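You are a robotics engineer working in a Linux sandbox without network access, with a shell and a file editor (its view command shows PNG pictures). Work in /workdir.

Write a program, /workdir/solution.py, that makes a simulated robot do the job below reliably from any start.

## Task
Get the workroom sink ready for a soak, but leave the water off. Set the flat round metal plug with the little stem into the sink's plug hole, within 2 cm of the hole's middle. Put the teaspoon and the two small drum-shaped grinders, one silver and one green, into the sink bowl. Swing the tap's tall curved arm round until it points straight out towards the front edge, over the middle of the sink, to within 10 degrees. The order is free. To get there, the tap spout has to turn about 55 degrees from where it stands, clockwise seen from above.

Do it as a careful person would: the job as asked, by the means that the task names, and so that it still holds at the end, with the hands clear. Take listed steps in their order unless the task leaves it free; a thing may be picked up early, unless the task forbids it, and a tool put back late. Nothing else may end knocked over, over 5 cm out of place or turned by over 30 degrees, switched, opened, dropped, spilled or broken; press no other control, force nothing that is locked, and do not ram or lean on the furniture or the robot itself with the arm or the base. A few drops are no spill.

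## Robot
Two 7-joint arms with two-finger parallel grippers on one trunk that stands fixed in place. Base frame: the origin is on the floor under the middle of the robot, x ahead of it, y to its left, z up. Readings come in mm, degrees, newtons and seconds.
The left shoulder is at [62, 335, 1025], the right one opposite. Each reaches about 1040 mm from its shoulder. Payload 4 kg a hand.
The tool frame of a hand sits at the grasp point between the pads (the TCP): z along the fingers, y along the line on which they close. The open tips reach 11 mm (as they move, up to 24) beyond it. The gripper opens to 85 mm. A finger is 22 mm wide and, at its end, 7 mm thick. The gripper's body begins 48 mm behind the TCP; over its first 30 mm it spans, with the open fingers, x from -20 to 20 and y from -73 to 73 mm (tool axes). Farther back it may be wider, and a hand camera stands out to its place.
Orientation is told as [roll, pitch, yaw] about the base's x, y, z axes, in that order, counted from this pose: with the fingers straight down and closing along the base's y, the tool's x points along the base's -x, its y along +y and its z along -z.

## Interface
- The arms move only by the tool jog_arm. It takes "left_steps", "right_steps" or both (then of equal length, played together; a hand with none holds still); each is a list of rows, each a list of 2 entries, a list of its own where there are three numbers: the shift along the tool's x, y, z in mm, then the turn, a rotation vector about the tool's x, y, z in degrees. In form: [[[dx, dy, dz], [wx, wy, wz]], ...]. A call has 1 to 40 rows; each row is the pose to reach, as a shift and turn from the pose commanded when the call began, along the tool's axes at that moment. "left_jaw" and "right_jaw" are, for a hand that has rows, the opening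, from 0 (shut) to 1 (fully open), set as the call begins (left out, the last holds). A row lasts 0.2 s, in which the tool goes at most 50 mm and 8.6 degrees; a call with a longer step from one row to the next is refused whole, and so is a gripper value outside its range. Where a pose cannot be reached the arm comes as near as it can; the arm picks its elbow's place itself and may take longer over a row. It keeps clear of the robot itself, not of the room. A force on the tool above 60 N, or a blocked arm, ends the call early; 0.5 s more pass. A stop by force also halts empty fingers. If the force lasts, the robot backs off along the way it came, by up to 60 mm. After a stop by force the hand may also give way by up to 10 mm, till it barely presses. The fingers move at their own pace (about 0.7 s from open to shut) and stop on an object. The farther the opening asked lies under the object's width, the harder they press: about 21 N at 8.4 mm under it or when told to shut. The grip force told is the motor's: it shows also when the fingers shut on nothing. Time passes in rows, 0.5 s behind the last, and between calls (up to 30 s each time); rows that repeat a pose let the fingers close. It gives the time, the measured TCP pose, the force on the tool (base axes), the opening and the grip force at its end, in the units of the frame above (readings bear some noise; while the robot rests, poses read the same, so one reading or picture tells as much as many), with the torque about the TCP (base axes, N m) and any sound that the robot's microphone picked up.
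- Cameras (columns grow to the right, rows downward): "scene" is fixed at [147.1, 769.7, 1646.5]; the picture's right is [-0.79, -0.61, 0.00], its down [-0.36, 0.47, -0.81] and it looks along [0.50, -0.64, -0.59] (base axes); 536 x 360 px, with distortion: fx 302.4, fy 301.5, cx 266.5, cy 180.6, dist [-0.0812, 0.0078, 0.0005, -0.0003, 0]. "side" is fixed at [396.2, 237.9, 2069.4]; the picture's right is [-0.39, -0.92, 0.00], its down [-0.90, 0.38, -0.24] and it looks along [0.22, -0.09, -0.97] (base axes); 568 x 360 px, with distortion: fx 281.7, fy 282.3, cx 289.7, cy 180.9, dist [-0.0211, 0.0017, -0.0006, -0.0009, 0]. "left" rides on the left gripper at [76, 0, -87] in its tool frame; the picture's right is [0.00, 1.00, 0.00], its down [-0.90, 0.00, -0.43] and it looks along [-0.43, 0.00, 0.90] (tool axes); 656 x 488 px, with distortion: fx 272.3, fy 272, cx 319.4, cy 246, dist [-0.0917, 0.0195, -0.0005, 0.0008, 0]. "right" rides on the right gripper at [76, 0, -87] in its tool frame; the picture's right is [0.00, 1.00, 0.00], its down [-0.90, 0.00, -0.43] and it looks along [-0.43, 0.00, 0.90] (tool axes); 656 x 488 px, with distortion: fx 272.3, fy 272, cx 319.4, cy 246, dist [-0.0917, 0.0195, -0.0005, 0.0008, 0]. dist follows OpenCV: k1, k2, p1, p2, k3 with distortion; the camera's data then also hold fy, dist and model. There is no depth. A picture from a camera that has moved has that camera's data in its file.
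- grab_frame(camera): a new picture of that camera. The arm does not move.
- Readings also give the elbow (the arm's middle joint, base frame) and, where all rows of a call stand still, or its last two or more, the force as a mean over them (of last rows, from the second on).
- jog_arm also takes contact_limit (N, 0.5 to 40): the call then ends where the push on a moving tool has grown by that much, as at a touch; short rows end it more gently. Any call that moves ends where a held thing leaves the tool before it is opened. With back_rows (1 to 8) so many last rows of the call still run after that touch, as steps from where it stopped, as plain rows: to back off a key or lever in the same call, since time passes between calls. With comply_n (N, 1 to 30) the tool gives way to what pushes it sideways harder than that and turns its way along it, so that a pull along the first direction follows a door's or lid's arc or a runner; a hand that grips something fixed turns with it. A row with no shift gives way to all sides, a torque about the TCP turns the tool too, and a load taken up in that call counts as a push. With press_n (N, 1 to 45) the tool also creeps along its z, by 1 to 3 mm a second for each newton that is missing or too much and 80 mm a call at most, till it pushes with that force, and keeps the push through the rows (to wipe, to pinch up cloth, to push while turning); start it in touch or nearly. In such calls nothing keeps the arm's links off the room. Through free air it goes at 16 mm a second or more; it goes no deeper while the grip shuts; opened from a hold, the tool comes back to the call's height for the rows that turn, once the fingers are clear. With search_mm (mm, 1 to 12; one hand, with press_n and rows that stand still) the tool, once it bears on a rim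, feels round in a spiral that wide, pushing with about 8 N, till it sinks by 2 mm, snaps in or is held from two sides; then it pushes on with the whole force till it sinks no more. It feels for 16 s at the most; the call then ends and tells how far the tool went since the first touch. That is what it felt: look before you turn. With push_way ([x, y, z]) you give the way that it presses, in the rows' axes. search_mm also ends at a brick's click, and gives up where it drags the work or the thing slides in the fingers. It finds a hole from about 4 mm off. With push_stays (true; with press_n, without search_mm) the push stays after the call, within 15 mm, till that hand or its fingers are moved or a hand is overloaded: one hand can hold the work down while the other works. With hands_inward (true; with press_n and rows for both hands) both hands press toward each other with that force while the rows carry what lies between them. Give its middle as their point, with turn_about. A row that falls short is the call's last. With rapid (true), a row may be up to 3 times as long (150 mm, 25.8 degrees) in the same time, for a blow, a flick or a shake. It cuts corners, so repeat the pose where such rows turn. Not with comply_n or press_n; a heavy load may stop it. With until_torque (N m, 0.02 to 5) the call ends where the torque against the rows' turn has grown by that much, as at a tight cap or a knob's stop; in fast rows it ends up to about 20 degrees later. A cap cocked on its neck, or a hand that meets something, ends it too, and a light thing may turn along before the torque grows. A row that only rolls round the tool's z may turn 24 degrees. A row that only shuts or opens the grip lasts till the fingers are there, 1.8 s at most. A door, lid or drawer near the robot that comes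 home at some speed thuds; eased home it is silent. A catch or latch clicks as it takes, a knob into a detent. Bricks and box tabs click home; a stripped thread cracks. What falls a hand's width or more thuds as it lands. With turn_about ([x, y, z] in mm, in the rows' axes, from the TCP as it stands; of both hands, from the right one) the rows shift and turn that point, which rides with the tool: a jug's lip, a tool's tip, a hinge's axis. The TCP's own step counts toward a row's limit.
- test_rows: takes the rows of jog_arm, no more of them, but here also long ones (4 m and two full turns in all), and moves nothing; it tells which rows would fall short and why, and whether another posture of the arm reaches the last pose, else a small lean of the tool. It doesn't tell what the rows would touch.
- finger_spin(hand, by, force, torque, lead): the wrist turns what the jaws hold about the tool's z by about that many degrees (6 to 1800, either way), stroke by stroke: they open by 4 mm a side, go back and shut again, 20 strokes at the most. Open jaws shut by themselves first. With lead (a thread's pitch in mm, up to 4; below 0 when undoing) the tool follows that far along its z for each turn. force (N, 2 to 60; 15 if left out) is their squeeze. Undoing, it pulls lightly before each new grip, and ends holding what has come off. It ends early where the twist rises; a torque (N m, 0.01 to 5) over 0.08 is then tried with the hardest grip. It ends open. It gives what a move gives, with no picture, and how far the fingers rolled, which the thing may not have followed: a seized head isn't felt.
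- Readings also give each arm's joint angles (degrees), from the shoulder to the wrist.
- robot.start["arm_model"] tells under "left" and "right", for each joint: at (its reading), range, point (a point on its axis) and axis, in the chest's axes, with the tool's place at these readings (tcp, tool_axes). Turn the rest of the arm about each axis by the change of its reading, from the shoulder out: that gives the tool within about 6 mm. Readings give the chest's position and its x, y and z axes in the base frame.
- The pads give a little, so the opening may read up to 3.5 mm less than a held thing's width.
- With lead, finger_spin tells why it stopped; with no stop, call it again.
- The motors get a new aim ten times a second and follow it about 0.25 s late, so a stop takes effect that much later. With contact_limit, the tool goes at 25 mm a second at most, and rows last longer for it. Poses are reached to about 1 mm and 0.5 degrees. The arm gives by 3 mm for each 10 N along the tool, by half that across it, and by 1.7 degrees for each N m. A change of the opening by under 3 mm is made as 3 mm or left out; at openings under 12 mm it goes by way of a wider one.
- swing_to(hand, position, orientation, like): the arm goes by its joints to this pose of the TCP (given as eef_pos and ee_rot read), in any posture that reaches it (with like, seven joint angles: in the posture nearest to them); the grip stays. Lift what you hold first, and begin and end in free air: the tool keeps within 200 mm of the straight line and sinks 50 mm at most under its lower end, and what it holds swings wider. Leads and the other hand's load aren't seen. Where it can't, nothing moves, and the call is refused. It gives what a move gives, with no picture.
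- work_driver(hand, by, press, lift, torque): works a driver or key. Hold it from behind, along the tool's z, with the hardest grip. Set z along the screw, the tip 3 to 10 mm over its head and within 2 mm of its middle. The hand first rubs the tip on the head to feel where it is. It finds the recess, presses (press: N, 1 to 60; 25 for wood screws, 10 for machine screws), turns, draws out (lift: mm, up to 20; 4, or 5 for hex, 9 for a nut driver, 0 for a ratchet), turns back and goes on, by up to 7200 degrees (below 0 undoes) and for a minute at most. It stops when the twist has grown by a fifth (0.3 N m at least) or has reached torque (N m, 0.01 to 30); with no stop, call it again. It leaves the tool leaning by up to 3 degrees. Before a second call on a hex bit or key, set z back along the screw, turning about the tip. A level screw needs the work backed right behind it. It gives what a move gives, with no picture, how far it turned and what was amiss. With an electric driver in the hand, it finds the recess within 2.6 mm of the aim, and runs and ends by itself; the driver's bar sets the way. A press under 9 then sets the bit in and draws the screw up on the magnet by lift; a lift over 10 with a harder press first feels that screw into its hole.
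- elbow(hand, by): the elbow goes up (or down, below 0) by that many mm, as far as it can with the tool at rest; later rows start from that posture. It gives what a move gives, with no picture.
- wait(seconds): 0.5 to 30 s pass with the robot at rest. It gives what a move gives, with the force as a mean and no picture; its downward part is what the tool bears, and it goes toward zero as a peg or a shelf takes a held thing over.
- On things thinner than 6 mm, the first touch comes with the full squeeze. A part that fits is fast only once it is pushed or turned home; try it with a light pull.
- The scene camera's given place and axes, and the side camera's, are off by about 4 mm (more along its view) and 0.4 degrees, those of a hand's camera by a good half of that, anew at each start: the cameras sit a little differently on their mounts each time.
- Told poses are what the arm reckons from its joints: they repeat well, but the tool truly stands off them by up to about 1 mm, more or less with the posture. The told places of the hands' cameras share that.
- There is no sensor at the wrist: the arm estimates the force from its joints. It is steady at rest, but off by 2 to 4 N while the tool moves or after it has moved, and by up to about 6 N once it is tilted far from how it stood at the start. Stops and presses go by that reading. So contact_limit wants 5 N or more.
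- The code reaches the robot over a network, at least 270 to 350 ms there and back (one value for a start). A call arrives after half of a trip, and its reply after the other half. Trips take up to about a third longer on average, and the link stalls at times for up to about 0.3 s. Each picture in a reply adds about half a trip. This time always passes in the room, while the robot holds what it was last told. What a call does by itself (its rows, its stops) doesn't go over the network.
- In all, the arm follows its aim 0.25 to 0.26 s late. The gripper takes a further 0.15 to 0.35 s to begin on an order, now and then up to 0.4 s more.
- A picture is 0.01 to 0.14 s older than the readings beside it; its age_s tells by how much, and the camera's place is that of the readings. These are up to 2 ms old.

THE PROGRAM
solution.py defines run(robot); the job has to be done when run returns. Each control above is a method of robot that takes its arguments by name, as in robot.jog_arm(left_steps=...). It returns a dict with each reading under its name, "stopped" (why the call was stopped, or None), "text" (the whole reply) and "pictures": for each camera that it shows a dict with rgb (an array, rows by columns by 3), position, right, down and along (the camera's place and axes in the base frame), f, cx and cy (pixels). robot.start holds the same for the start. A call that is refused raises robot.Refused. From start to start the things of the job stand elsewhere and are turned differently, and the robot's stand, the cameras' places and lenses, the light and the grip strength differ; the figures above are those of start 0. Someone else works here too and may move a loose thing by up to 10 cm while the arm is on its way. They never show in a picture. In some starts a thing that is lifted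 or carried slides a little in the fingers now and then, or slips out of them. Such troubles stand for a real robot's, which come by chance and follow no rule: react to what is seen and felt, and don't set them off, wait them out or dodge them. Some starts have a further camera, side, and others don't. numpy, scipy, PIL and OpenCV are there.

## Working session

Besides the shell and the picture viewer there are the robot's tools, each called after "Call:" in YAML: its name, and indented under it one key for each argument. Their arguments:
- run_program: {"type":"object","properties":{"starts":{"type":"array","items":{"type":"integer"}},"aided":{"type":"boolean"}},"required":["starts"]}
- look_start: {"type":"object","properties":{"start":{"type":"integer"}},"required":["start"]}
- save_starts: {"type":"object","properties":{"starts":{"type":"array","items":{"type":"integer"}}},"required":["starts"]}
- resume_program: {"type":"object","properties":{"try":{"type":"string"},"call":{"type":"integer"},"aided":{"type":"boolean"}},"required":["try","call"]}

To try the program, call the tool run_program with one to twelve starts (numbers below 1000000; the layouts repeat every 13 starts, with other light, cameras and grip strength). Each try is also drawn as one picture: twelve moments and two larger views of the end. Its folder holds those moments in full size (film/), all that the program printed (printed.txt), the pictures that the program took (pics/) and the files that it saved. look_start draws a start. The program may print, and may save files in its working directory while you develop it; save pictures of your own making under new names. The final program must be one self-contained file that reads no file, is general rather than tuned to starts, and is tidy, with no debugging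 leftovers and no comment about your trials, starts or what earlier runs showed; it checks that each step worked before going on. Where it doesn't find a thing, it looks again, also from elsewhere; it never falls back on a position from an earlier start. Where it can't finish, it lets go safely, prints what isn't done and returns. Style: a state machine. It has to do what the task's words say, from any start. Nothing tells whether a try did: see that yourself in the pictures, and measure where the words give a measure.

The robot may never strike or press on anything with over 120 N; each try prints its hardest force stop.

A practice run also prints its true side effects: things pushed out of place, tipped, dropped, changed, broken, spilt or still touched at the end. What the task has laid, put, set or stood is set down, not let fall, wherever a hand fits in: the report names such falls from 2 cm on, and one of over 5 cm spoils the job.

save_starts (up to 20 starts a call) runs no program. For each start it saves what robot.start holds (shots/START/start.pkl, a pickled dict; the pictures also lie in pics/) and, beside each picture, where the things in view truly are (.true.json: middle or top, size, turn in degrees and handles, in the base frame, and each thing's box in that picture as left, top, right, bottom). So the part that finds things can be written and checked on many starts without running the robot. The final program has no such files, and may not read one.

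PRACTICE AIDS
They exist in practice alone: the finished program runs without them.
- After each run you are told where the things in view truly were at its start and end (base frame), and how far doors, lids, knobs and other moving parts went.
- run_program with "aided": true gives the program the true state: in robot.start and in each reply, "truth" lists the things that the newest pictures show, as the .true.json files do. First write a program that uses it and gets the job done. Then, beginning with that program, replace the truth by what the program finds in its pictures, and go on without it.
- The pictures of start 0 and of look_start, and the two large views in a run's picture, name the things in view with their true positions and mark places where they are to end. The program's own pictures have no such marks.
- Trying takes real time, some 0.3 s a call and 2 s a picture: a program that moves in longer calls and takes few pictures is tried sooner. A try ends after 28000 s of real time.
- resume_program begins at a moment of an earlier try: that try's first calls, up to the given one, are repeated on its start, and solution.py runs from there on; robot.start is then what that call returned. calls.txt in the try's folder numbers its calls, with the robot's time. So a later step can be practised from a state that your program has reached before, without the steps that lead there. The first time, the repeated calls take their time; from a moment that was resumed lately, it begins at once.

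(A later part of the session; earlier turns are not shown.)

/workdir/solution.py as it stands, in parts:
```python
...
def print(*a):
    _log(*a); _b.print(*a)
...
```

```bash
cd /workdir && ls runs/015_start372 && grep -n "" runs/015_start372/log.txt | sed -n '/plan teaspoon/,/plan teaspoon cost 18/p' | cut -c1-220; cat dev/build.sh; ls runs | tail -5
```

```text
calls.txt
film
film.png
log.txt
pics
printed.txt
solution.py
v_002.pkl
v_004.pkl
v_005.pkl
v_006.pkl
v_008.pkl
v_010.pkl
v_012.pkl
v_014.pkl
v_016.pkl
v_018.pkl
v_020.pkl
v_022.pkl
v_024.pkl
v_026.pkl
v_037.pkl
v_039.pkl
v_050.pkl
v_052.pkl
v_062.pkl
v_064.pkl
v_075.pkl
v_077.pkl
v_079.pkl
v_092.pkl
v_094.pkl
v_096.pkl
v_098.pkl
v_108.pkl
v_110.pkl
106:   plan teaspoon cost 15.5 left [-132.0, -339.0, 938.0, -12.0, 20.0] [38.0, 123.0, 768.0, 14.0, 20.0] 740.0 cpu 0.7
107:> approach teaspoon
108:   #63 t162 jog_arm l n=17 sag -5 pose [-154.0, -334.3, 999.7, -12.5, 20.1] q [13, 46, 6, 48, 9, 70, -43] F [-0.8, 0.9, 1.5] w 85.2 g 0 
109:   #64 grab left
110:      find ['SPOON'] n 1 z 910.0 score 0.63 at (-123.6-340.9j) off (1.4+0j) turn -8.0
111:> grasp teaspoon
112:   #65 t166 jog_arm l n=5 sag -5 jaw=0.54 pose [-154.0, -334.0, 999.6, -12.5, 20.0] q [13, 46, 6, 48, 9, 70, -43] F [-0.9, 0.9, 1.6] w 46.4 g 0 
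113:   #66 t167 jog_arm l n=1 sag -6 pose [-145.6, -336.9, 980.4, -12.5, 20.0] q [13, 48, 6, 48, 9, 68, -42] F [-1.0, -0.2, 1.0] w 46.4 g 0 
114:   #67 t170 jog_arm l n=9 sag -4 mit=7.00 pose [-129.3, -338.9, 942.8, -12.4, 19.8] q [12, 51, 6, 48, 9, 65, -42] F [-1.0, 0.9, 1.4] w 46.4 g 0 
115:   #68 t172 jog_arm l n=3 sag -5 mit=7.00 pose [-130.2, -339.7, 934.0, -12.6, 20.4] q [12, 51, 6, 51, 9, 62, -43] F [-0.8, 2.0, 5.3] w 46.4 g 0 
116:   #69 t172 jog_arm l n=1 sag -6 pose [-130.7, -339.4, 934.0, -12.6, 20.2] q [12, 51, 6, 51, 9, 63, -43] F [-0.6, 2.0, 4.2] w 46.4 g 1 
117:   #70 t175 jog_arm l n=5 sag -5 jaw=0.00 pose [-131.2, -338.8, 936.2, -12.6, 20.3] q [12, 51, 6, 51, 9, 63, -43] F [-1.8, 1.0, 5.7] w 0.0 g 21 
118:grasp: the teaspoon is not in the hand
119:> recover teaspoon
120:   #71 t178 jog_arm l n=5 sag -5 jaw=0.28 pose [-131.3, -338.7, 936.3, -12.7, 20.2] q [12, 51, 6, 51, 9, 63, -43] F [-0.7, 0.3, 1.6] w 24.0 g 0 
121:   #72 t180 jog_arm l n=5 sag -5 pose [-152.5, -334.5, 994.3, -12.7, 20.2] q [14, 47, 6, 49, 9, 70, -42] F [1.1, 0.8, 2.2] w 24.0 g 0 
122:   #73 t182 jog_arm l n=5 sag -5 jaw=1.00 pose [-152.7, -334.6, 994.4, -12.7, 20.2] q [14, 47, 6, 49, 9, 70, -42] F [1.1, 0.6, 2.3] w 85.2 g 0 
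123:> choose 
124:> search teaspoon
125:   #74 t185 jog_arm l n=9 sag 0 pose [-168.6, -226.7, 1133.2, -66.0, 21.9] q [-13, 29, -15, 58, -1, 74, 24] F [-0.7, -1.0, -0.2] w 85.2 g 0 
126:   #75 grab left
127:   #76 t188 jog_arm l n=7 sag -4 pose [-209.4, -325.4, 1132.3, -29.0, 21.9] q [13, 36, -1, 45, 11, 80, -28] F [-0.6, 1.4, 1.1] w 85.2 g 0 
128:   #77 grab left
129:      find ['SPOON'] n 2 z 910.0 score 0.54 at (-96-430.4j) off (35.2-91.6j) turn -6.5
130:      find ['SPOON'] n 2 z 740.0 score 0.06 at (58.3-215.3j) off (189.5+123.5j) turn 168.0
131:> choose 
132:   plan teaspoon cost 18.5 left [-103.0, -428.0, 938.0, -20.0, 32.0] [-11.0, 96.0, 768.0, 31.0, 32.0] 740.0 cpu 0.6
#!/bin/bash
cd /workdir; if [ "$1" = final ]; then cp dev/main.py solution.py; else cat dev/main.py dev/hooks.py > solution.py; fi; python3 -m py_compile solution.py; date
015_start348
015_start349
015_start372
015_start374
015_start376
```

```bash
cd /workdir && dev/build.sh final && grep -c "" solution.py && grep -n -i "truth\|pickle\|open(\|hook" solution.py; python3 -m pyflakes solution.py 2>&1 | head
```

```text
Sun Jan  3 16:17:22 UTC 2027
1085
248:def hole_is_open(views):
858:            if thing.kind is PLUG and level == BOWL_Z and hole_is_open(views):
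python3.13: No module named pyflakes
```

Call:
run_program:
  starts: [1000,1001,1002,1003,1004,1005,1006,1007,1008,1009,1010,1011]
  aided: false

```text
start 1000: the program ran to its end; ended at 317 s after 122 calls; force stops 0; side effects: none; picture: runs/016_start1000/film.png
truly, at the start (base frame, mm): plug middle [916.0, 493.0, 923.0], turned 148.0 degrees; kitchen sink plug hole top [809.0, 189.0, 740.0], turned -93.0 degrees; used sticky grinder middle [553.0, 638.0, 931.0], turned -128.0 degrees; sink bowl inside top [779.0, 191.0, 740.0], turned -93.0 degrees; used sticky grinder middle [818.0, -340.0, 931.0], turned -17.0 degrees; teaspoon middle [655.0, -228.0, 917.0], turned -22.0 degrees; tap spout middle [965.0, 116.0, 1182.0], turned to 55.0 degrees (shut 0.0, open 60.0)
truly, at the end (base frame, mm): plug middle [812.0, 187.0, 754.0], turned 101.0 degrees; kitchen sink plug hole top [809.0, 189.0, 740.0], turned -93.0 degrees; used sticky grinder middle [721.0, 92.0, 761.0], turned 179.0 degrees; sink bowl inside top [779.0, 191.0, 740.0], turned -93.0 degrees; used sticky grinder middle [870.0, 82.0, 761.0], turned 59.0 degrees; teaspoon middle [829.0, 287.0, 747.0], turned -1.0 degrees; tap spout middle [935.0, 180.0, 1182.0], turned to 1.4 degrees (shut 0.0, open 60.0)
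truly, parts that move: tap spout turns from 0 (shut) to 60 (open) degrees: 55 at the start, 1.4 to 56.5 on the way, 1.4 at the end; spray bottle trigger turns from 0 (shut) to 20 (open) degrees: -0 at the start, -0 to -0 on the way, -0 at the end; tap lever turns from 0 (shut) to 40 (open) degrees: -0 at the start, -0 to -0 on the way, -0 at the end; right sink unit sink cupboard door turns from 0 (shut) to 94 (open) degrees: 0 at the start, 0 to 0 on the way, 0 at the end; top sink unit drawer slides from 0 (shut) to 475 (open) mm: 0 at the start, 0 to 0 on the way, 0 at the end; second sink unit drawer slides from 0 (shut) to 475 (open) mm: 0 at the start, 0 to 0 on the way, 0 at the end; wall cupboard third door turns from 0 (shut) to 100 (open) degrees: 0 at the start, 0 to 0 on the way, 0 at the end
carry: stopped in row 1 (right hand): the held thing left the tool; the commanded pose is now the measured one
The sink is ready for a soak.

start 1001: the program ran to its end; ended at 248 s after 99 calls; force stops 0; side effects: none; picture: runs/016_start1001/film.png
truly, at the start (base frame, mm): plug middle [633.0, 401.0, 923.0], turned 149.0 degrees; kitchen sink plug hole top [872.0, 36.0, 740.0], turned -88.0 degrees; used sticky grinder middle [560.0, 537.0, 931.0], turned 71.0 degrees; sink bowl inside top [842.0, 35.0, 740.0], turned -88.0 degrees; used sticky grinder middle [921.0, -316.0, 931.0], turned -172.0 degrees; teaspoon middle [715.0, -418.0, 917.0], turned 173.0 degrees; tap spout middle [1034.0, -23.0, 1182.0], turned to 55.0 degrees (shut 0.0, open 60.0)
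truly, at the end (base frame, mm): plug middle [871.0, 35.0, 754.0], turned 152.0 degrees; kitchen sink plug hole top [872.0, 36.0, 740.0], turned -88.0 degrees; used sticky grinder middle [783.0, 132.0, 761.0], turned 38.0 degrees; sink bowl inside top [842.0, 35.0, 740.0], turned -88.0 degrees; used sticky grinder middle [839.0, -92.0, 761.0], turned 165.0 degrees; teaspoon middle [760.0, -19.0, 747.0], turned -94.0 degrees; tap spout middle [999.0, 39.0, 1182.0], turned to 0.5 degrees (shut 0.0, open 60.0); granite mortar middle [686.0, 630.0, 946.0], turned 92.0 degrees
truly, parts that move: tap spout turns from 0 (shut) to 60 (open) degrees: 55 at the start, 0.5 to 55 on the way, 0.5 at the end; spray bottle trigger turns from 0 (shut) to 20 (open) degrees: -0 at the start, -0 to -0 on the way, -0 at the end; tap lever turns from 0 (shut) to 40 (open) degrees: -0 at the start, -0 to -0 on the way, -0 at the end; left sink unit sink cupboard door turns from 0 (shut) to 94 (open) degrees: 0 at the start, 0 to 0 on the way, 0 at the end; top sink unit drawer slides from 0 (shut) to 475 (open) mm: 0 at the start, 0 to 0 on the way, 0 at the end; right sink unit sink cupboard door turns from 0 (shut) to 94 (open) degrees: 0 at the start, 0 to 0 on the way, 0 at the end; second sink unit drawer slides from 0 (shut) to 475 (open) mm: 0 at the start, 0 to 0 on the way, 0 at the end; wall cupboard fourth door turns from 0 (shut) to 100 (open) degrees: 0 at the start, 0 to 0 on the way, 0 at the end
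The sink is ready for a soak.

start 1002: the program ran to its end; ended at 249 s after 95 calls; force stops 0; side effects: none; picture: runs/016_start1002/film.png
truly, at the start (base frame, mm): plug middle [915.0, 375.0, 923.0], turned -45.0 degrees; kitchen sink plug hole top [867.0, -111.0, 740.0], turned -94.0 degrees; used sticky grinder middle [590.0, 503.0, 931.0], turned 80.0 degrees; sink bowl inside top [837.0, -109.0, 740.0], turned -94.0 degrees; used sticky grinder middle [621.0, -402.0, 931.0], turned 56.0 degrees; teaspoon middle [717.0, -548.0, 917.0], turned -32.0 degrees; tap spout middle [1022.0, -187.0, 1182.0], turned to 55.0 degrees (shut 0.0, open 60.0)
truly, at the end (base frame, mm): plug middle [859.0, -109.0, 753.0], turned -72.0 degrees; kitchen sink plug hole top [867.0, -111.0, 740.0], turned -94.0 degrees; used sticky grinder middle [783.0, -4.0, 761.0], turned 33.0 degrees; sink bowl inside top [837.0, -109.0, 740.0], turned -94.0 degrees; used sticky grinder middle [774.0, -202.0, 761.0], turned 73.0 degrees; teaspoon middle [892.0, -213.0, 747.0], turned 28.0 degrees; tap spout middle [994.0, -120.0, 1182.0], turned to -0.6 degrees (shut 0.0, open 60.0)
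truly, parts that move: tap spout turns from 0 (shut) to 60 (open) degrees: 55 at the start, -0.6 to 55 on the way, -0.6 at the end; spray bottle trigger turns from 0 (shut) to 20 (open) degrees: -0 at the start, -0 to -0 on the way, -0 at the end; tap lever turns from 0 (shut) to 40 (open) degrees: -0 at the start, -0 to -0 on the way, -0 at the end; sink unit cupboard door turns from 0 (shut) to 94 (open) degrees: 0 at the start, 0 to 0 on the way, 0 at the end; left sink unit sink cupboard door turns from 0 (shut) to 94 (open) degrees: 0 at the start, 0 to 0 on the way, 0 at the end; right sink unit sink cupboard door turns from 0 (shut) to 94 (open) degrees: 0 at the start, 0 to 0 on the way, 0 at the end; top sink unit drawer slides from 0 (shut) to 475 (open) mm: 0 at the start, 0 to 0 on the way, 0 at the end; second sink unit drawer slides from 0 (shut) to 475 (open) mm: 0 at the start, 0 to 0 on the way, 0 at the end
The sink is ready for a soak.

start 1003: the program ran to its end; ended at 251 s after 97 calls; force stops 0; side effects: none; picture: runs/016_start1003/film.png
truly, at the start (base frame, mm): plug middle [176.0, 1037.0, 923.0], turned 143.0 degrees; kitchen sink plug hole top [532.0, 669.0, 740.0], turned -45.0 degrees; used sticky grinder middle [288.0, 870.0, 931.0], turned 142.0 degrees; sink bowl inside top [510.0, 647.0, 740.0], turned -45.0 degrees; used sticky grinder middle [832.0, 379.0, 931.0], turned -31.0 degrees; teaspoon middle [688.0, 344.0, 917.0], turned -57.0 degrees; tap spout middle [690.0, 737.0, 1182.0], turned to 55.0 degrees (shut 0.0, open 60.0); granite mortar middle [-9.0, 977.0, 946.0], turned 135.0 degrees
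truly, at the end (base frame, mm): plug middle [532.0, 663.0, 753.0], turned 99.0 degrees; kitchen sink plug hole top [532.0, 669.0, 740.0], turned -45.0 degrees; used sticky grinder middle [631.0, 586.0, 761.0], turned 99.0 degrees; sink bowl inside top [510.0, 647.0, 740.0], turned -45.0 degrees; used sticky grinder middle [473.0, 781.0, 761.0], turned 53.0 degrees; teaspoon middle [545.0, 534.0, 747.0], turned -16.0 degrees; tap spout middle [623.0, 757.0, 1182.0], turned to 1.8 degrees (shut 0.0, open 60.0)
truly, parts that move: tap spout turns from 0 (shut) to 60 (open) degrees: 55 at the start, 1.8 to 55.3 on the way, 1.8 at the end; spray bottle trigger turns from 0 (shut) to 20 (open) degrees: -0 at the start, -0 to -0 on the way, -0 at the end; tap lever turns from 0 (shut) to 40 (open) degrees: -0 at the start, -0 to -0 on the way, -0 at the end; top sink unit drawer slides from 0 (shut) to 475 (open) mm: 0 at the start, 0 to 0 on the way, 0 at the end; second sink unit drawer slides from 0 (shut) to 475 (open) mm: 0 at the start, 0 to 0 on the way, 0 at the end; right sink unit sink cupboard door turns from 0 (shut) to 94 (open) degrees: 0 at the start, 0 to 0 on the way, 0 at the end; wall cupboard third door turns from 0 (shut) to 100 (open) degrees: 0 at the start, 0 to 0 on the way, 0 at the end
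The sink is ready for a soak.

start 1004: the program ran to its end; ended at 278 s after 115 calls; force stops 0; side effects: none; picture: runs/016_start1004/film.png
truly, at the start (base frame, mm): plug middle [986.0, 247.0, 923.0], turned -128.0 degrees; kitchen sink plug hole top [861.0, -81.0, 740.0], turned -91.0 degrees; used sticky grinder middle [703.0, 318.0, 931.0], turned -32.0 degrees; sink bowl inside top [831.0, -81.0, 740.0], turned -91.0 degrees; used sticky grinder middle [840.0, -487.0, 931.0], turned 0.0 degrees; teaspoon middle [736.0, -413.0, 917.0], turned -117.0 degrees; tap spout middle [1021.0, -146.0, 1182.0], turned to 55.0 degrees (shut 0.0, open 60.0)
truly, at the end (base frame, mm): plug middle [859.0, -78.0, 754.0], turned -153.0 degrees; kitchen sink plug hole top [861.0, -81.0, 740.0], turned -91.0 degrees; used sticky grinder middle [776.0, 24.0, 761.0], turned -62.0 degrees; sink bowl inside top [831.0, -81.0, 740.0], turned -91.0 degrees; used sticky grinder middle [777.0, -178.0, 761.0], turned 44.0 degrees; teaspoon middle [901.0, -179.0, 747.0], turned -150.0 degrees; tap spout middle [989.0, -81.0, 1182.0], turned to -0.9 degrees (shut 0.0, open 60.0); granite mortar middle [702.0, 521.0, 946.0], turned 89.0 degrees
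truly, parts that move: tap spout turns from 0 (shut) to 60 (open) degrees: 55 at the start, -0.9 to 55 on the way, -0.9 at the end; tap lever turns from 0 (shut) to 40 (open) degrees: -0 at the start, -0 to -0 on the way, -0 at the end; left sink unit sink cupboard door turns from 0 (shut) to 94 (open) degrees: 0 at the start, 0 to 0 on the way, 0 at the end; top sink unit drawer slides from 0 (shut) to 475 (open) mm: 0 at the start, 0 to 0 on the way, 0 at the end; right sink unit sink cupboard door turns from 0 (shut) to 94 (open) degrees: 0 at the start, 0 to 0 on the way, 0 at the end; wall cupboard third door turns from 0 (shut) to 100 (open) degrees: 0 at the start, 0 to 0 on the way, 0 at the end
carry: stopped in row 11 (left hand): the held thing left the tool; the commanded pose is now the measured one
The sink is ready for a soak.

start 1005: the program ran to its end; ended at 246 s after 97 calls; force stops 0; side effects: none; picture: runs/016_start1005/film.png
truly, at the start (base frame, mm): plug middle [883.0, 473.0, 923.0], turned 76.0 degrees; kitchen sink plug hole top [835.0, -56.0, 740.0], turned -95.0 degrees; used sticky grinder middle [612.0, 441.0, 931.0], turned 121.0 degrees; sink bowl inside top [805.0, -53.0, 740.0], turned -95.0 degrees; used sticky grinder middle [735.0, -540.0, 931.0], turned -20.0 degrees; teaspoon middle [525.0, -512.0, 917.0], turned -29.0 degrees; tap spout middle [989.0, -134.0, 1182.0], turned to 55.0 degrees (shut 0.0, open 60.0)
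truly, at the end (base frame, mm): plug middle [834.0, -59.0, 754.0], turned 40.0 degrees; kitchen sink plug hole top [835.0, -56.0, 740.0], turned -95.0 degrees; used sticky grinder middle [759.0, 49.0, 761.0], turned 88.0 degrees; sink bowl inside top [805.0, -53.0, 740.0], turned -95.0 degrees; used sticky grinder middle [740.0, -149.0, 761.0], turned 27.0 degrees; teaspoon middle [867.0, -160.0, 747.0], turned 31.0 degrees; tap spout middle [962.0, -68.0, 1182.0], turned to 0.7 degrees (shut 0.0, open 60.0); granite mortar middle [725.0, 556.0, 946.0], turned 85.0 degrees
truly, parts that move: tap spout turns from 0 (shut) to 60 (open) degrees: 55 at the start, 0.7 to 55 on the way, 0.7 at the end; spray bottle trigger turns from 0 (shut) to 20 (open) degrees: -0 at the start, -0 to -0 on the way, -0 at the end; tap lever turns from 0 (shut) to 40 (open) degrees: -0 at the start, -0 to -0 on the way, -0 at the end; left sink unit sink cupboard door turns from 0 (shut) to 94 (open) degrees: 0 at the start, 0 to 0 on the way, 0 at the end; top sink unit drawer slides from 0 (shut) to 475 (open) mm: 0 at the start, 0 to 0 on the way, 0 at the end; second sink unit drawer slides from 0 (shut) to 475 (open) mm: 0 at the start, 0 to 0 on the way, 0 at the end; right sink unit sink cupboard door turns from 0 (shut) to 94 (open) degrees: 0 at the start, 0 to 0 on the way, 0 at the end; wall cupboard fourth door turns from 0 (shut) to 100 (open) degrees: 0 at the start, 0 to 0 on the way, 0 at the end
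The sink is ready for a soak.

start 1006: the program ran to its end; ended at 321 s after 115 calls; force stops 0; side effects: none; picture: runs/016_start1006/film.png
truly, at the start (base frame, mm): plug middle [1034.0, 492.0, 923.0], turned -151.0 degrees; kitchen sink plug hole top [844.0, 119.0, 740.0], turned -90.0 degrees; used sticky grinder middle [575.0, 433.0, 931.0], turned -133.0 degrees; sink bowl inside top [814.0, 119.0, 740.0], turned -90.0 degrees; used sticky grinder middle [911.0, -207.0, 931.0], turned -167.0 degrees; teaspoon middle [937.0, -331.0, 917.0], turned 71.0 degrees; tap spout middle [1005.0, 56.0, 1182.0], turned to 55.0 degrees (shut 0.0, open 60.0)
truly, at the end (base frame, mm): plug middle [841.0, 121.0, 754.0], turned -165.0 degrees; kitchen sink plug hole top [844.0, 119.0, 740.0], turned -90.0 degrees; used sticky grinder middle [757.0, 20.0, 761.0], turned -169.0 degrees; sink bowl inside top [814.0, 119.0, 740.0], turned -90.0 degrees; used sticky grinder middle [756.0, 195.0, 761.0], turned -118.0 degrees; teaspoon middle [881.0, 30.0, 747.0], turned 41.0 degrees; tap spout middle [972.0, 120.0, 1182.0], turned to -0.2 degrees (shut 0.0, open 60.0)
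truly, parts that move: tap spout turns from 0 (shut) to 60 (open) degrees: 55 at the start, -0.2 to 55 on the way, -0.2 at the end; spray bottle trigger turns from 0 (shut) to 20 (open) degrees: -0 at the start, -0 to -0 on the way, -0 at the end; tap lever turns from 0 (shut) to 40 (open) degrees: -0 at the start, -0 to -0 on the way, -0 at the end; right sink unit sink cupboard door turns from 0 (shut) to 94 (open) degrees: 0 at the start, 0 to 0 on the way, 0 at the end; left sink unit sink cupboard door turns from 0 (shut) to 94 (open) degrees: 0 at the start, 0 to 0 on the way, 0 at the end; top sink unit drawer slides from 0 (shut) to 475 (open) mm: 0 at the start, 0 to 0 on the way, 0 at the end; second sink unit drawer slides from 0 (shut) to 475 (open) mm: 0 at the start, 0 to 0 on the way, 0 at the end; wall cupboard third door turns from 0 (shut) to 100 (open) degrees: 0 at the start, 0 to 0 on the way, 0 at the end
The sink is ready for a soak.

start 1007: the program ran to its end; ended at 253 s after 101 calls; force stops 0; side effects: none; picture: runs/016_start1007/film.png
truly, at the start (base frame, mm): plug middle [541.0, 342.0, 923.0], turned 158.0 degrees; kitchen sink plug hole top [849.0, 57.0, 740.0], turned -88.0 degrees; used sticky grinder middle [672.0, 531.0, 931.0], turned -125.0 degrees; sink bowl inside top [819.0, 56.0, 740.0], turned -88.0 degrees; used sticky grinder middle [735.0, -404.0, 931.0], turned 95.0 degrees; teaspoon middle [548.0, -441.0, 917.0], turned 73.0 degrees; tap spout middle [1011.0, -3.0, 1182.0], turned to 55.0 degrees (shut 0.0, open 60.0)
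truly, at the end (base frame, mm): plug middle [849.0, 57.0, 754.0], turned 163.0 degrees; kitchen sink plug hole top [849.0, 57.0, 740.0], turned -88.0 degrees; used sticky grinder middle [794.0, -69.0, 761.0], turned 153.0 degrees; sink bowl inside top [819.0, 56.0, 740.0], turned -88.0 degrees; used sticky grinder middle [767.0, 156.0, 761.0], turned 165.0 degrees; teaspoon middle [745.0, 31.0, 747.0], turned 68.0 degrees; tap spout middle [976.0, 59.0, 1182.0], turned to 0.5 degrees (shut 0.0, open 60.0); granite mortar middle [668.0, 652.0, 946.0], turned 92.0 degrees
truly, parts that move: tap spout turns from 0 (shut) to 60 (open) degrees: 55 at the start, 0.5 to 55 on the way, 0.5 at the end; spray bottle trigger turns from 0 (shut) to 20 (open) degrees: -0 at the start, -0 to -0 on the way, -0 at the end; tap lever turns from 0 (shut) to 40 (open) degrees: -0 at the start, -0 to -0 on the way, -0 at the end; right sink unit sink cupboard door turns from 0 (shut) to 94 (open) degrees: 0 at the start, 0 to 0 on the way, 0 at the end; top sink unit drawer slides from 0 (shut) to 475 (open) mm: 0 at the start, 0 to 0 on the way, 0 at the end; second sink unit drawer slides from 0 (shut) to 475 (open) mm: 0 at the start, 0 to 0 on the way, 0 at the end; left sink unit sink cupboard door turns from 0 (shut) to 94 (open) degrees: 0 at the start, 0 to 0 on the way, 0 at the end; wall cupboard fourth door turns from 0 (shut) to 100 (open) degrees: 0 at the start, 0 to 0 on the way, 0 at the end
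The sink is ready for a soak.

start 1008: the program ran to its end; ended at 266 s after 103 calls; force stops 0; side effects: none; picture: runs/016_start1008/film.png
truly, at the start (base frame, mm): plug middle [995.0, -242.0, 923.0], turned -66.0 degrees; kitchen sink plug hole top [611.0, -605.0, 740.0], turned -139.0 degrees; used sticky grinder middle [715.0, -117.0, 931.0], turned 138.0 degrees; sink bowl inside top [591.0, -583.0, 740.0], turned -139.0 degrees; used sticky grinder middle [335.0, -936.0, 931.0], turned -168.0 degrees; teaspoon middle [141.0, -671.0, 917.0], turned -4.0 degrees; tap spout middle [669.0, -768.0, 1182.0], turned to 55.0 degrees (shut 0.0, open 60.0)
truly, at the end (base frame, mm): plug middle [608.0, -608.0, 754.0], turned -68.0 degrees; kitchen sink plug hole top [611.0, -605.0, 740.0], turned -139.0 degrees; used sticky grinder middle [680.0, -498.0, 761.0], turned 120.0 degrees; sink bowl inside top [591.0, -583.0, 740.0], turned -139.0 degrees; used sticky grinder middle [744.0, -573.0, 761.0], turned -150.0 degrees; teaspoon middle [561.0, -704.0, 747.0], turned -14.0 degrees; tap spout middle [693.0, -702.0, 1182.0], turned to 1.4 degrees (shut 0.0, open 60.0)
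truly, parts that move: tap spout turns from 0 (shut) to 60 (open) degrees: 55 at the start, 1.4 to 55.7 on the way, 1.4 at the end; spray bottle trigger turns from 0 (shut) to 20 (open) degrees: -0 at the start, -0 to -0 on the way, -0 at the end; tap lever turns from 0 (shut) to 40 (open) degrees: -0 at the start, -0 to -0 on the way, -0 at the end; left sink unit sink cupboard door turns from 0 (shut) to 94 (open) degrees: 0 at the start, 0 to 0 on the way, 0 at the end; top sink unit drawer slides from 0 (shut) to 475 (open) mm: 0 at the start, 0 to 0 on the way, 0 at the end; wall cupboard third door turns from 0 (shut) to 100 (open) degrees: 0 at the start, 0 to 0 on the way, 0 at the end
The sink is ready for a soak.

start 1009: the program ran to its end; ended at 238 s after 96 calls; force stops 0; side effects: none; picture: runs/016_start1009/film.png
truly, at the start (base frame, mm): plug middle [277.0, 919.0, 923.0], turned -17.0 degrees; kitchen sink plug hole top [659.0, 633.0, 740.0], turned -47.0 degrees; used sticky grinder middle [174.0, 763.0, 931.0], turned -6.0 degrees; sink bowl inside top [637.0, 613.0, 740.0], turned -47.0 degrees; used sticky grinder middle [870.0, 410.0, 931.0], turned 136.0 degrees; teaspoon middle [783.0, 279.0, 917.0], turned 33.0 degrees; tap spout middle [819.0, 697.0, 1182.0], turned to 55.0 degrees (shut 0.0, open 60.0)
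truly, at the end (base frame, mm): plug middle [656.0, 626.0, 753.0], turned -82.0 degrees; kitchen sink plug hole top [659.0, 633.0, 740.0], turned -47.0 degrees; used sticky grinder middle [681.0, 477.0, 761.0], turned -68.0 degrees; sink bowl inside top [637.0, 613.0, 740.0], turned -47.0 degrees; used sticky grinder middle [774.0, 562.0, 761.0], turned 123.0 degrees; teaspoon middle [601.0, 712.0, 747.0], turned 35.0 degrees; tap spout middle [755.0, 717.0, 1182.0], turned to 3.7 degrees (shut 0.0, open 60.0)
truly, parts that move: tap spout turns from 0 (shut) to 60 (open) degrees: 55 at the start, 3.6 to 55.6 on the way, 3.7 at the end; spray bottle trigger turns from 0 (shut) to 20 (open) degrees: -0 at the start, -0 to -0 on the way, -0 at the end; tap lever turns from 0 (shut) to 40 (open) degrees: -0 at the start, -0 to -0 on the way, -0 at the end; right sink unit sink cupboard door turns from 0 (shut) to 94 (open) degrees: 0 at the start, 0 to 0 on the way, 0 at the end; top sink unit drawer slides from 0 (shut) to 475 (open) mm: 0 at the start, 0 to 0 on the way, 0 at the end; wall cupboard third door turns from 0 (shut) to 100 (open) degrees: 0 at the start, 0 to 0 on the way, 0 at the end
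The sink is ready for a soak.

start 1010: the program ran to its end; ended at 330 s after 118 calls; force stops 0; side effects: none; picture: runs/016_start1010/film.png
truly, at the start (base frame, mm): plug middle [752.0, 562.0, 923.0], turned -151.0 degrees; kitchen sink plug hole top [879.0, 116.0, 740.0], turned -83.0 degrees; used sticky grinder middle [548.0, 389.0, 931.0], turned 72.0 degrees; sink bowl inside top [849.0, 113.0, 740.0], turned -83.0 degrees; used sticky grinder middle [791.0, -440.0, 931.0], turned 78.0 degrees; teaspoon middle [643.0, -392.0, 917.0], turned -56.0 degrees; tap spout middle [1046.0, 71.0, 1182.0], turned to 55.0 degrees (shut 0.0, open 60.0)
truly, at the end (base frame, mm): plug middle [879.0, 115.0, 754.0], turned 127.0 degrees; kitchen sink plug hole top [879.0, 116.0, 740.0], turned -83.0 degrees; used sticky grinder middle [783.0, 205.0, 761.0], turned 49.0 degrees; sink bowl inside top [849.0, 113.0, 740.0], turned -83.0 degrees; used sticky grinder middle [805.0, 6.0, 761.0], turned 123.0 degrees; teaspoon middle [933.0, -6.0, 747.0], turned 18.0 degrees; tap spout middle [1005.0, 130.0, 1182.0], turned to 0.5 degrees (shut 0.0, open 60.0); granite mortar middle [646.0, 693.0, 946.0], turned 97.0 degrees
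truly, parts that move: tap spout turns from 0 (shut) to 60 (open) degrees: 55 at the start, 0.5 to 55 on the way, 0.5 at the end; tap lever turns from 0 (shut) to 40 (open) degrees: -0 at the start, -0 to -0 on the way, -0 at the end; left sink unit sink cupboard door turns from 0 (shut) to 94 (open) degrees: 0 at the start, 0 to 0 on the way, 0 at the end; top sink unit drawer slides from 0 (shut) to 475 (open) mm: 0 at the start, 0 to 0 on the way, 0 at the end; second sink unit drawer slides from 0 (shut) to 475 (open) mm: 0 at the start, 0 to 0 on the way, 0 at the end; right sink unit sink cupboard door turns from 0 (shut) to 94 (open) degrees: 0 at the start, 0 to 0 on the way, 0 at the end
grasp: the plug is not in the hand
The sink is ready for a soak.

start 1011: the program ran to its end; ended at 252 s after 98 calls; force stops 0; side effects: none; picture: runs/016_start1011/film.png
truly, at the start (base frame, mm): plug middle [945.0, 346.0, 923.0], turned 104.0 degrees; kitchen sink plug hole top [830.0, 35.0, 740.0], turned -87.0 degrees; used sticky grinder middle [599.0, 345.0, 931.0], turned -33.0 degrees; sink bowl inside top [800.0, 34.0, 740.0], turned -87.0 degrees; used sticky grinder middle [936.0, -324.0, 931.0], turned 75.0 degrees; teaspoon middle [576.0, -360.0, 917.0], turned 4.0 degrees; tap spout middle [993.0, -21.0, 1182.0], turned to 55.0 degrees (shut 0.0, open 60.0); granite mortar middle [635.0, 626.0, 946.0], turned 93.0 degrees
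truly, at the end (base frame, mm): plug middle [833.0, 37.0, 754.0], turned 57.0 degrees; kitchen sink plug hole top [830.0, 35.0, 740.0], turned -87.0 degrees; used sticky grinder middle [744.0, 132.0, 761.0], turned -50.0 degrees; sink bowl inside top [800.0, 34.0, 740.0], turned -87.0 degrees; used sticky grinder middle [903.0, -64.0, 761.0], turned 74.0 degrees; teaspoon middle [752.0, -71.0, 747.0], turned 0.0 degrees; tap spout middle [957.0, 40.0, 1182.0], turned to 1.3 degrees (shut 0.0, open 60.0); granite mortar middle [635.0, 626.0, 946.0], turned 93.0 degrees
truly, parts that move: tap spout turns from 0 (shut) to 60 (open) degrees: 55 at the start, 1.3 to 55.4 on the way, 1.3 at the end; spray bottle trigger turns from 0 (shut) to 20 (open) degrees: -0 at the start, -0 to -0 on the way, -0 at the end; tap lever turns from 0 (shut) to 40 (open) degrees: -0 at the start, -0 to -0 on the way, -0 at the end; left sink unit sink cupboard door turns from 0 (shut) to 94 (open) degrees: 0 at the start, 0 to 0 on the way, 0 at the end; top sink unit drawer slides from 0 (shut) to 475 (open) mm: 0 at the start, 0 to 0 on the way, 0 at the end; right sink unit sink cupboard door turns from 0 (shut) to 94 (open) degrees: 0 at the start, 0 to 0 on the way, 0 at the end; wall cupboard fourth door turns from 0 (shut) to 100 (open) degrees: 0 at the start, 0 to 0 on the way, 0 at the end; wall cupboard third door turns from 0 (shut) to 100 (open) degrees: 0 at the start, 0 to 0 on the way, 0 at the end
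The sink is ready for a soak.
```

```bash
cd /workdir && cmp solution.py dev/main.py && cmp solution.py runs/016_start1000/solution.py && python3 - <<'E'
import numpy as np
# start: plug, hole, bowl middle, bowl turn, grinder, grinder, spoon, spout angle (true end values from the run's reply)
R={1000:((812,187),(809,189),(779,191),-93,(721,92),(870,82),(829,287),1.4),
1001:((871,35),(872,36),(842,35),-88,(783,132),(839,-92),(760,-19),0.5),
1002:((859,-109),(867,-111),(837,-109),-94,(783,-4),(774,-202),(892,-213),-0.6),
1003:((532,663),(532,669),(510,647),-45,(631,586),(473,781),(545,534),1.8),
1004:((859,-78),(861,-81),(831,-81),-91,(776,24),(777,-178),(901,-179),-0.9),
1005:((834,-59),(835,-56),(805,-53),-95,(759,49),(740,-149),(867,-160),0.7),
1006:((841,121),(844,119),(814,119),-90,(757,20),(756,195),(881,30),-0.2),
1007:((849,57),(849,57),(819,56),-88,(794,-69),(767,156),(745,31),0.5),
1008:((608,-608),(611,-605),(591,-583),-139,(680,-498),(744,-573),(561,-704),1.4),
1009:((656,626),(659,633),(637,613),-47,(681,477),(774,562),(601,712),3.7),
1010:((879,115),(879,116),(849,113),-83,(783,205),(805,6),(933,-6),0.5),
1011:((833,37),(830,35),(800,34),-87,(744,132),(903,-64),(752,-71),1.3)}
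c=lambda p:complex(*p)
for s,(p,h,b,t,g1,g2,sp,a) in R.items():
    loc=[(c(x)-c(b))*np.exp(-1j*np.radians(t+90)) for x in (g1,g2,sp)]
    print(s,'plug off %.1f'%abs(c(p)-c(h)),'spout',a,'in bowl',all(abs(l.real)<171 and abs(l.imag)<216 for l in loc))
E
for s in 1000 1004 1006 1010; do echo == $s; cat runs/016_start$s/printed.txt; done
```

```text
1000 plug off 3.6 spout 1.4 in bowl True
1001 plug off 1.4 spout 0.5 in bowl True
1002 plug off 8.2 spout -0.6 in bowl True
1003 plug off 6.0 spout 1.8 in bowl True
1004 plug off 3.6 spout -0.9 in bowl True
1005 plug off 3.2 spout 0.7 in bowl True
1006 plug off 3.6 spout -0.2 in bowl True
1007 plug off 0.0 spout 0.5 in bowl True
1008 plug off 4.2 spout 1.4 in bowl True
1009 plug off 7.6 spout 3.7 in bowl True
1010 plug off 1.0 spout 0.5 in bowl True
1011 plug off 3.6 spout 1.3 in bowl True
== 1000
carry: stopped in row 1 (right hand): the held thing left the tool; the commanded pose is now the measured one
The sink is ready for a soak.
== 1004
carry: stopped in row 11 (left hand): the held thing left the tool; the commanded pose is now the measured one
The sink is ready for a soak.
== 1006
The sink is ready for a soak.
== 1010
grasp: the plug is not in the hand
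The sink is ready for a soak.
```

View /workdir/runs/016_start1000/film.png

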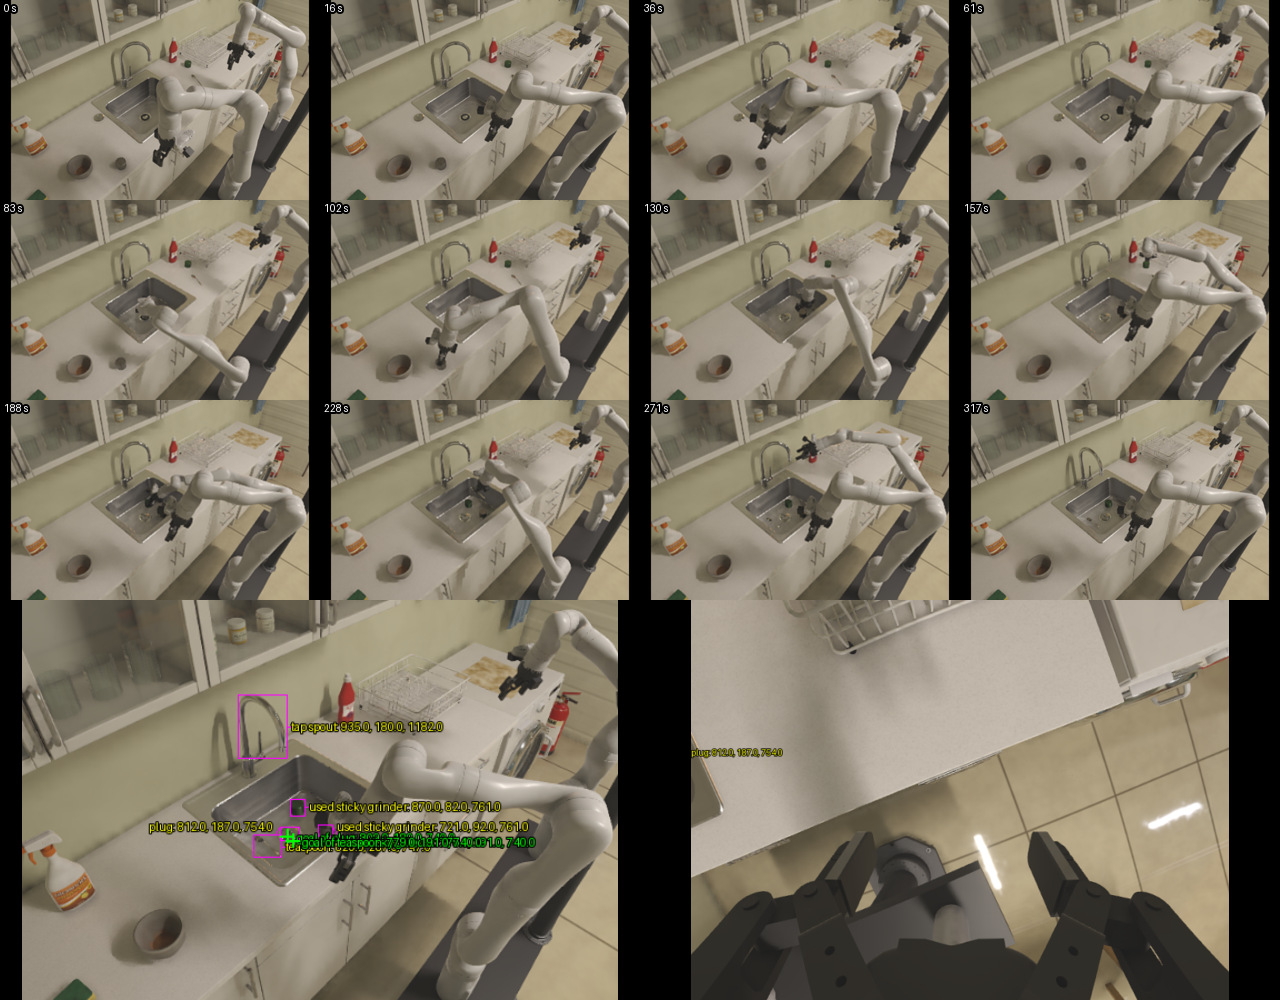

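```bash
cd /workdir && for s in 1000 1004; do echo == $s; grep -n -i -B2 -A8 "left the tool" runs/016_start$s/calls.txt | cut -c1-200; done; echo == 1010; sed -n 24,50p runs/016_start1010/calls.txt | cut -c1-170; ls runs/016_start1000/pics runs/016_start1004/pics runs/016_start1010/pics | grep -v json | tr '\n' ' '
```

```text
== 1000
== 1004
== 1010
24 53.1 s jog_arm
25 53.4 s grab_frame
26 65.2 s jog_arm
27 68.9 s jog_arm
28 69.2 s grab_frame
29 71.9 s jog_arm
30 73.1 s jog_arm
31 76.7 s jog_arm
32 79.3 s jog_arm
33 81.9 s jog_arm
34 83.8 s jog_arm
35 87.0 s jog_arm
36 90.0 s jog_arm
37 90.4 s grab_frame
38 92.7 s jog_arm
39 93.0 s grab_frame
40 95.5 s jog_arm
41 95.8 s grab_frame
42 98.2 s jog_arm
43 99.4 s jog_arm
44 102.3 s jog_arm
45 104.8 s jog_arm
46 106.7 s jog_arm
47 115.0 s jog_arm
48 118.2 s jog_arm
49 120.7 s jog_arm
50 122.7 s jog_arm
runs/016_start1000/pics: 000_left.png 000_right.png 000_scene.png 000_side.png 003_left.png 006_right.png 007_scene.png 008_side.png 011_left.png 013_left.png 016_left.png 018_left.png 021_left.png 025_right.png 027_right.png 029_right.png 032_right.png 036_left.png 053_left.png 056_left.png 070_left.png 076_right.png 088_right.png 090_right.png 093_right.png 105_right.png 109_left.png 126_left.png 128_left.png 132_left.png 134_left.png 150_left.png 152_left.png  runs/016_start1004/pics: 000_left.png 000_right.png 000_scene.png 000_side.png 003_left.png 006_right.png 007_scene.png 008_side.png 011_right.png 013_right.png 016_right.png 018_right.png 021_right.png 024_left.png 027_left.png 029_left.png 032_left.png 035_left.png 037_left.png 052_left.png 055_left.png 068_left.png 070_left.png 072_left.png 086_left.png 090_right.png 103_right.png 107_right.png 122_right.png 125_right.png 127_right.png 129_right.png 139_right.png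 141_right.png  runs/016_start1010/pics: 000_left.png 000_right.png 000_scene.png 000_side.png 003_left.png 006_right.png 007_scene.png 008_side.png 011_left.png 013_left.png 016_left.png 019_left.png 021_left.png 025_right.png 028_right.png 030_right.png 033_right.png 037_left.png 049_left.png 052_left.png 054_left.png 069_left.png 072_left.png 085_left.png 089_right.png 102_right.png 106_right.png 121_right.png 125_left.png 128_left.png 131_left.png 146_right.png 149_right.png 
```

Call:
run_program:
  starts: [1012,2013,3016,4020]
  aided: false

```text
start 1012: the program ran to its end; ended at 246 s after 97 calls; force stops 0; side effects: none; picture: runs/017_start1012/film.png
truly, at the start (base frame, mm): plug middle [1001.0, 167.0, 923.0], turned -49.0 degrees; kitchen sink plug hole top [825.0, -210.0, 740.0], turned -97.0 degrees; used sticky grinder middle [652.0, 139.0, 931.0], turned -171.0 degrees; sink bowl inside top [796.0, -206.0, 740.0], turned -97.0 degrees; used sticky grinder middle [668.0, -545.0, 931.0], turned -128.0 degrees; teaspoon middle [514.0, -725.0, 917.0], turned 74.0 degrees; tap spout middle [977.0, -292.0, 1182.0], turned to 55.0 degrees (shut 0.0, open 60.0)
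truly, at the end (base frame, mm): plug middle [827.0, -205.0, 754.0], turned -92.0 degrees; kitchen sink plug hole top [825.0, -210.0, 740.0], turned -97.0 degrees; used sticky grinder middle [756.0, -97.0, 761.0], turned 169.0 degrees; sink bowl inside top [796.0, -206.0, 740.0], turned -97.0 degrees; used sticky grinder middle [732.0, -297.0, 761.0], turned -101.0 degrees; teaspoon middle [858.0, -317.0, 747.0], turned -139.0 degrees; tap spout middle [952.0, -224.0, 1182.0], turned to -0.8 degrees (shut 0.0, open 60.0)
truly, parts that move: tap spout turns from 0 (shut) to 60 (open) degrees: 55 at the start, -0.9 to 55 on the way, -0.8 at the end; spray bottle trigger turns from 0 (shut) to 20 (open) degrees: -0 at the start, -0 to -0 on the way, -0 at the end; tap lever turns from 0 (shut) to 40 (open) degrees: -0 at the start, -0 to -0 on the way, -0 at the end; left sink unit sink cupboard door turns from 0 (shut) to 94 (open) degrees: 0 at the start, 0 to 0 on the way, 0 at the end; top sink unit drawer slides from 0 (shut) to 475 (open) mm: 0 at the start, 0 to 0 on the way, 0 at the end; right sink unit sink cupboard door turns from 0 (shut) to 94 (open) degrees: 0 at the start, 0 to 0 on the way, 0 at the end; second sink unit drawer slides from 0 (shut) to 475 (open) mm: 0 at the start, 0 to 0 on the way, 0 at the end; wall cupboard third door turns from 0 (shut) to 100 (open) degrees: 0 at the start, 0 to 0 on the way, 0 at the end
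The sink is ready for a soak.

start 2013: the program ran to its end; ended at 262 s after 98 calls; force stops 0; side effects: none; picture: runs/017_start2013/film.png
truly, at the start (base frame, mm): plug middle [1001.0, 167.0, 923.0], turned -49.0 degrees; kitchen sink plug hole top [825.0, -210.0, 740.0], turned -97.0 degrees; used sticky grinder middle [652.0, 139.0, 931.0], turned -171.0 degrees; sink bowl inside top [796.0, -206.0, 740.0], turned -97.0 degrees; used sticky grinder middle [668.0, -545.0, 931.0], turned -128.0 degrees; teaspoon middle [514.0, -725.0, 917.0], turned 74.0 degrees; tap spout middle [977.0, -292.0, 1182.0], turned to 55.0 degrees (shut 0.0, open 60.0)
truly, at the end (base frame, mm): plug middle [829.0, -216.0, 753.0], turned -90.0 degrees; kitchen sink plug hole top [825.0, -210.0, 740.0], turned -97.0 degrees; used sticky grinder middle [756.0, -103.0, 761.0], turned 169.0 degrees; sink bowl inside top [796.0, -206.0, 740.0], turned -97.0 degrees; used sticky grinder middle [731.0, -302.0, 761.0], turned -106.0 degrees; teaspoon middle [857.0, -322.0, 747.0], turned -139.0 degrees; tap spout middle [951.0, -226.0, 1182.0], turned to 0.6 degrees (shut 0.0, open 60.0); granite mortar middle [731.0, 405.0, 946.0], turned 83.0 degrees
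truly, parts that move: tap spout turns from 0 (shut) to 60 (open) degrees: 55 at the start, 0.6 to 55.2 on the way, 0.6 at the end; spray bottle trigger turns from 0 (shut) to 20 (open) degrees: -0 at the start, -0 to -0 on the way, -0 at the end; tap lever turns from 0 (shut) to 40 (open) degrees: -0 at the start, -0 to -0 on the way, -0 at the end; left sink unit sink cupboard door turns from 0 (shut) to 94 (open) degrees: 0 at the start, 0 to 0 on the way, 0 at the end; top sink unit drawer slides from 0 (shut) to 475 (open) mm: 0 at the start, 0 to 0 on the way, 0 at the end; right sink unit sink cupboard door turns from 0 (shut) to 94 (open) degrees: 0 at the start, 0 to 0 on the way, 0 at the end; second sink unit drawer slides from 0 (shut) to 475 (open) mm: 0 at the start, 0 to 0 on the way, 0 at the end; wall cupboard third door turns from 0 (shut) to 100 (open) degrees: 0 at the start, 0 to 0 on the way, 0 at the end
The sink is ready for a soak.

start 3016: the program ran to its end; ended at 258 s after 99 calls; force stops 0; side effects: none; picture: runs/017_start3016/film.png
truly, at the start (base frame, mm): plug middle [633.0, 401.0, 923.0], turned 149.0 degrees; kitchen sink plug hole top [872.0, 36.0, 740.0], turned -88.0 degrees; used sticky grinder middle [560.0, 537.0, 931.0], turned 71.0 degrees; sink bowl inside top [842.0, 35.0, 740.0], turned -88.0 degrees; used sticky grinder middle [921.0, -316.0, 931.0], turned -172.0 degrees; teaspoon middle [715.0, -418.0, 917.0], turned 173.0 degrees; tap spout middle [1034.0, -23.0, 1182.0], turned to 55.0 degrees (shut 0.0, open 60.0)
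truly, at the end (base frame, mm): plug middle [871.0, 35.0, 754.0], turned 148.0 degrees; kitchen sink plug hole top [872.0, 36.0, 740.0], turned -88.0 degrees; used sticky grinder middle [784.0, 131.0, 761.0], turned 34.0 degrees; sink bowl inside top [842.0, 35.0, 740.0], turned -88.0 degrees; used sticky grinder middle [843.0, -93.0, 761.0], turned 164.0 degrees; teaspoon middle [764.0, -19.0, 747.0], turned -96.0 degrees; tap spout middle [999.0, 38.0, 1182.0], turned to 1.3 degrees (shut 0.0, open 60.0); granite mortar middle [686.0, 630.0, 946.0], turned 92.0 degrees
truly, parts that move: tap spout turns from 0 (shut) to 60 (open) degrees: 55 at the start, 1.3 to 55 on the way, 1.3 at the end; spray bottle trigger turns from 0 (shut) to 20 (open) degrees: -0 at the start, -0 to -0 on the way, -0 at the end; tap lever turns from 0 (shut) to 40 (open) degrees: -0 at the start, -0 to -0 on the way, -0 at the end; left sink unit sink cupboard door turns from 0 (shut) to 94 (open) degrees: 0 at the start, 0 to 0 on the way, 0 at the end; top sink unit drawer slides from 0 (shut) to 475 (open) mm: 0 at the start, 0 to 0 on the way, 0 at the end; right sink unit sink cupboard door turns from 0 (shut) to 94 (open) degrees: 0 at the start, 0 to 0 on the way, 0 at the end; second sink unit drawer slides from 0 (shut) to 475 (open) mm: 0 at the start, 0 to 0 on the way, 0 at the end; wall cupboard fourth door turns from 0 (shut) to 100 (open) degrees: 0 at the start, 0 to 0 on the way, 0 at the end
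The sink is ready for a soak.

start 4020: the program ran to its end; ended at 251 s after 98 calls; force stops 0; side effects: none; picture: runs/017_start4020/film.png
truly, at the start (base frame, mm): plug middle [986.0, 247.0, 923.0], turned -128.0 degrees; kitchen sink plug hole top [861.0, -81.0, 740.0], turned -91.0 degrees; used sticky grinder middle [703.0, 318.0, 931.0], turned -32.0 degrees; sink bowl inside top [831.0, -81.0, 740.0], turned -91.0 degrees; used sticky grinder middle [840.0, -487.0, 931.0], turned 0.0 degrees; teaspoon middle [736.0, -413.0, 917.0], turned -117.0 degrees; tap spout middle [1021.0, -146.0, 1182.0], turned to 55.0 degrees (shut 0.0, open 60.0)
truly, at the end (base frame, mm): plug middle [865.0, -79.0, 754.0], turned -170.0 degrees; kitchen sink plug hole top [861.0, -81.0, 740.0], turned -91.0 degrees; used sticky grinder middle [779.0, 21.0, 761.0], turned -56.0 degrees; sink bowl inside top [831.0, -81.0, 740.0], turned -91.0 degrees; used sticky grinder middle [778.0, -181.0, 761.0], turned 43.0 degrees; teaspoon middle [904.0, -181.0, 747.0], turned -153.0 degrees; tap spout middle [989.0, -84.0, 1182.0], turned to 1.1 degrees (shut 0.0, open 60.0); granite mortar middle [702.0, 521.0, 946.0], turned 89.0 degrees
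truly, parts that move: tap spout turns from 0 (shut) to 60 (open) degrees: 55 at the start, 1.1 to 55.4 on the way, 1.1 at the end; spray bottle trigger turns from 0 (shut) to 20 (open) degrees: -0 at the start, -0 to -0 on the way, -0 at the end; tap lever turns from 0 (shut) to 40 (open) degrees: -0 at the start, -0 to -0 on the way, -0 at the end; left sink unit sink cupboard door turns from 0 (shut) to 94 (open) degrees: 0 at the start, 0 to 0 on the way, 0 at the end; top sink unit drawer slides from 0 (shut) to 475 (open) mm: 0 at the start, 0 to 0 on the way, 0 at the end; second sink unit drawer slides from 0 (shut) to 475 (open) mm: 0 at the start, 0 to 0 on the way, 0 at the end; right sink unit sink cupboard door turns from 0 (shut) to 94 (open) degrees: 0 at the start, 0 to 0 on the way, 0 at the end; wall cupboard third door turns from 0 (shut) to 100 (open) degrees: 0 at the start, 0 to 0 on the way, 0 at the end
The sink is ready for a soak.
```

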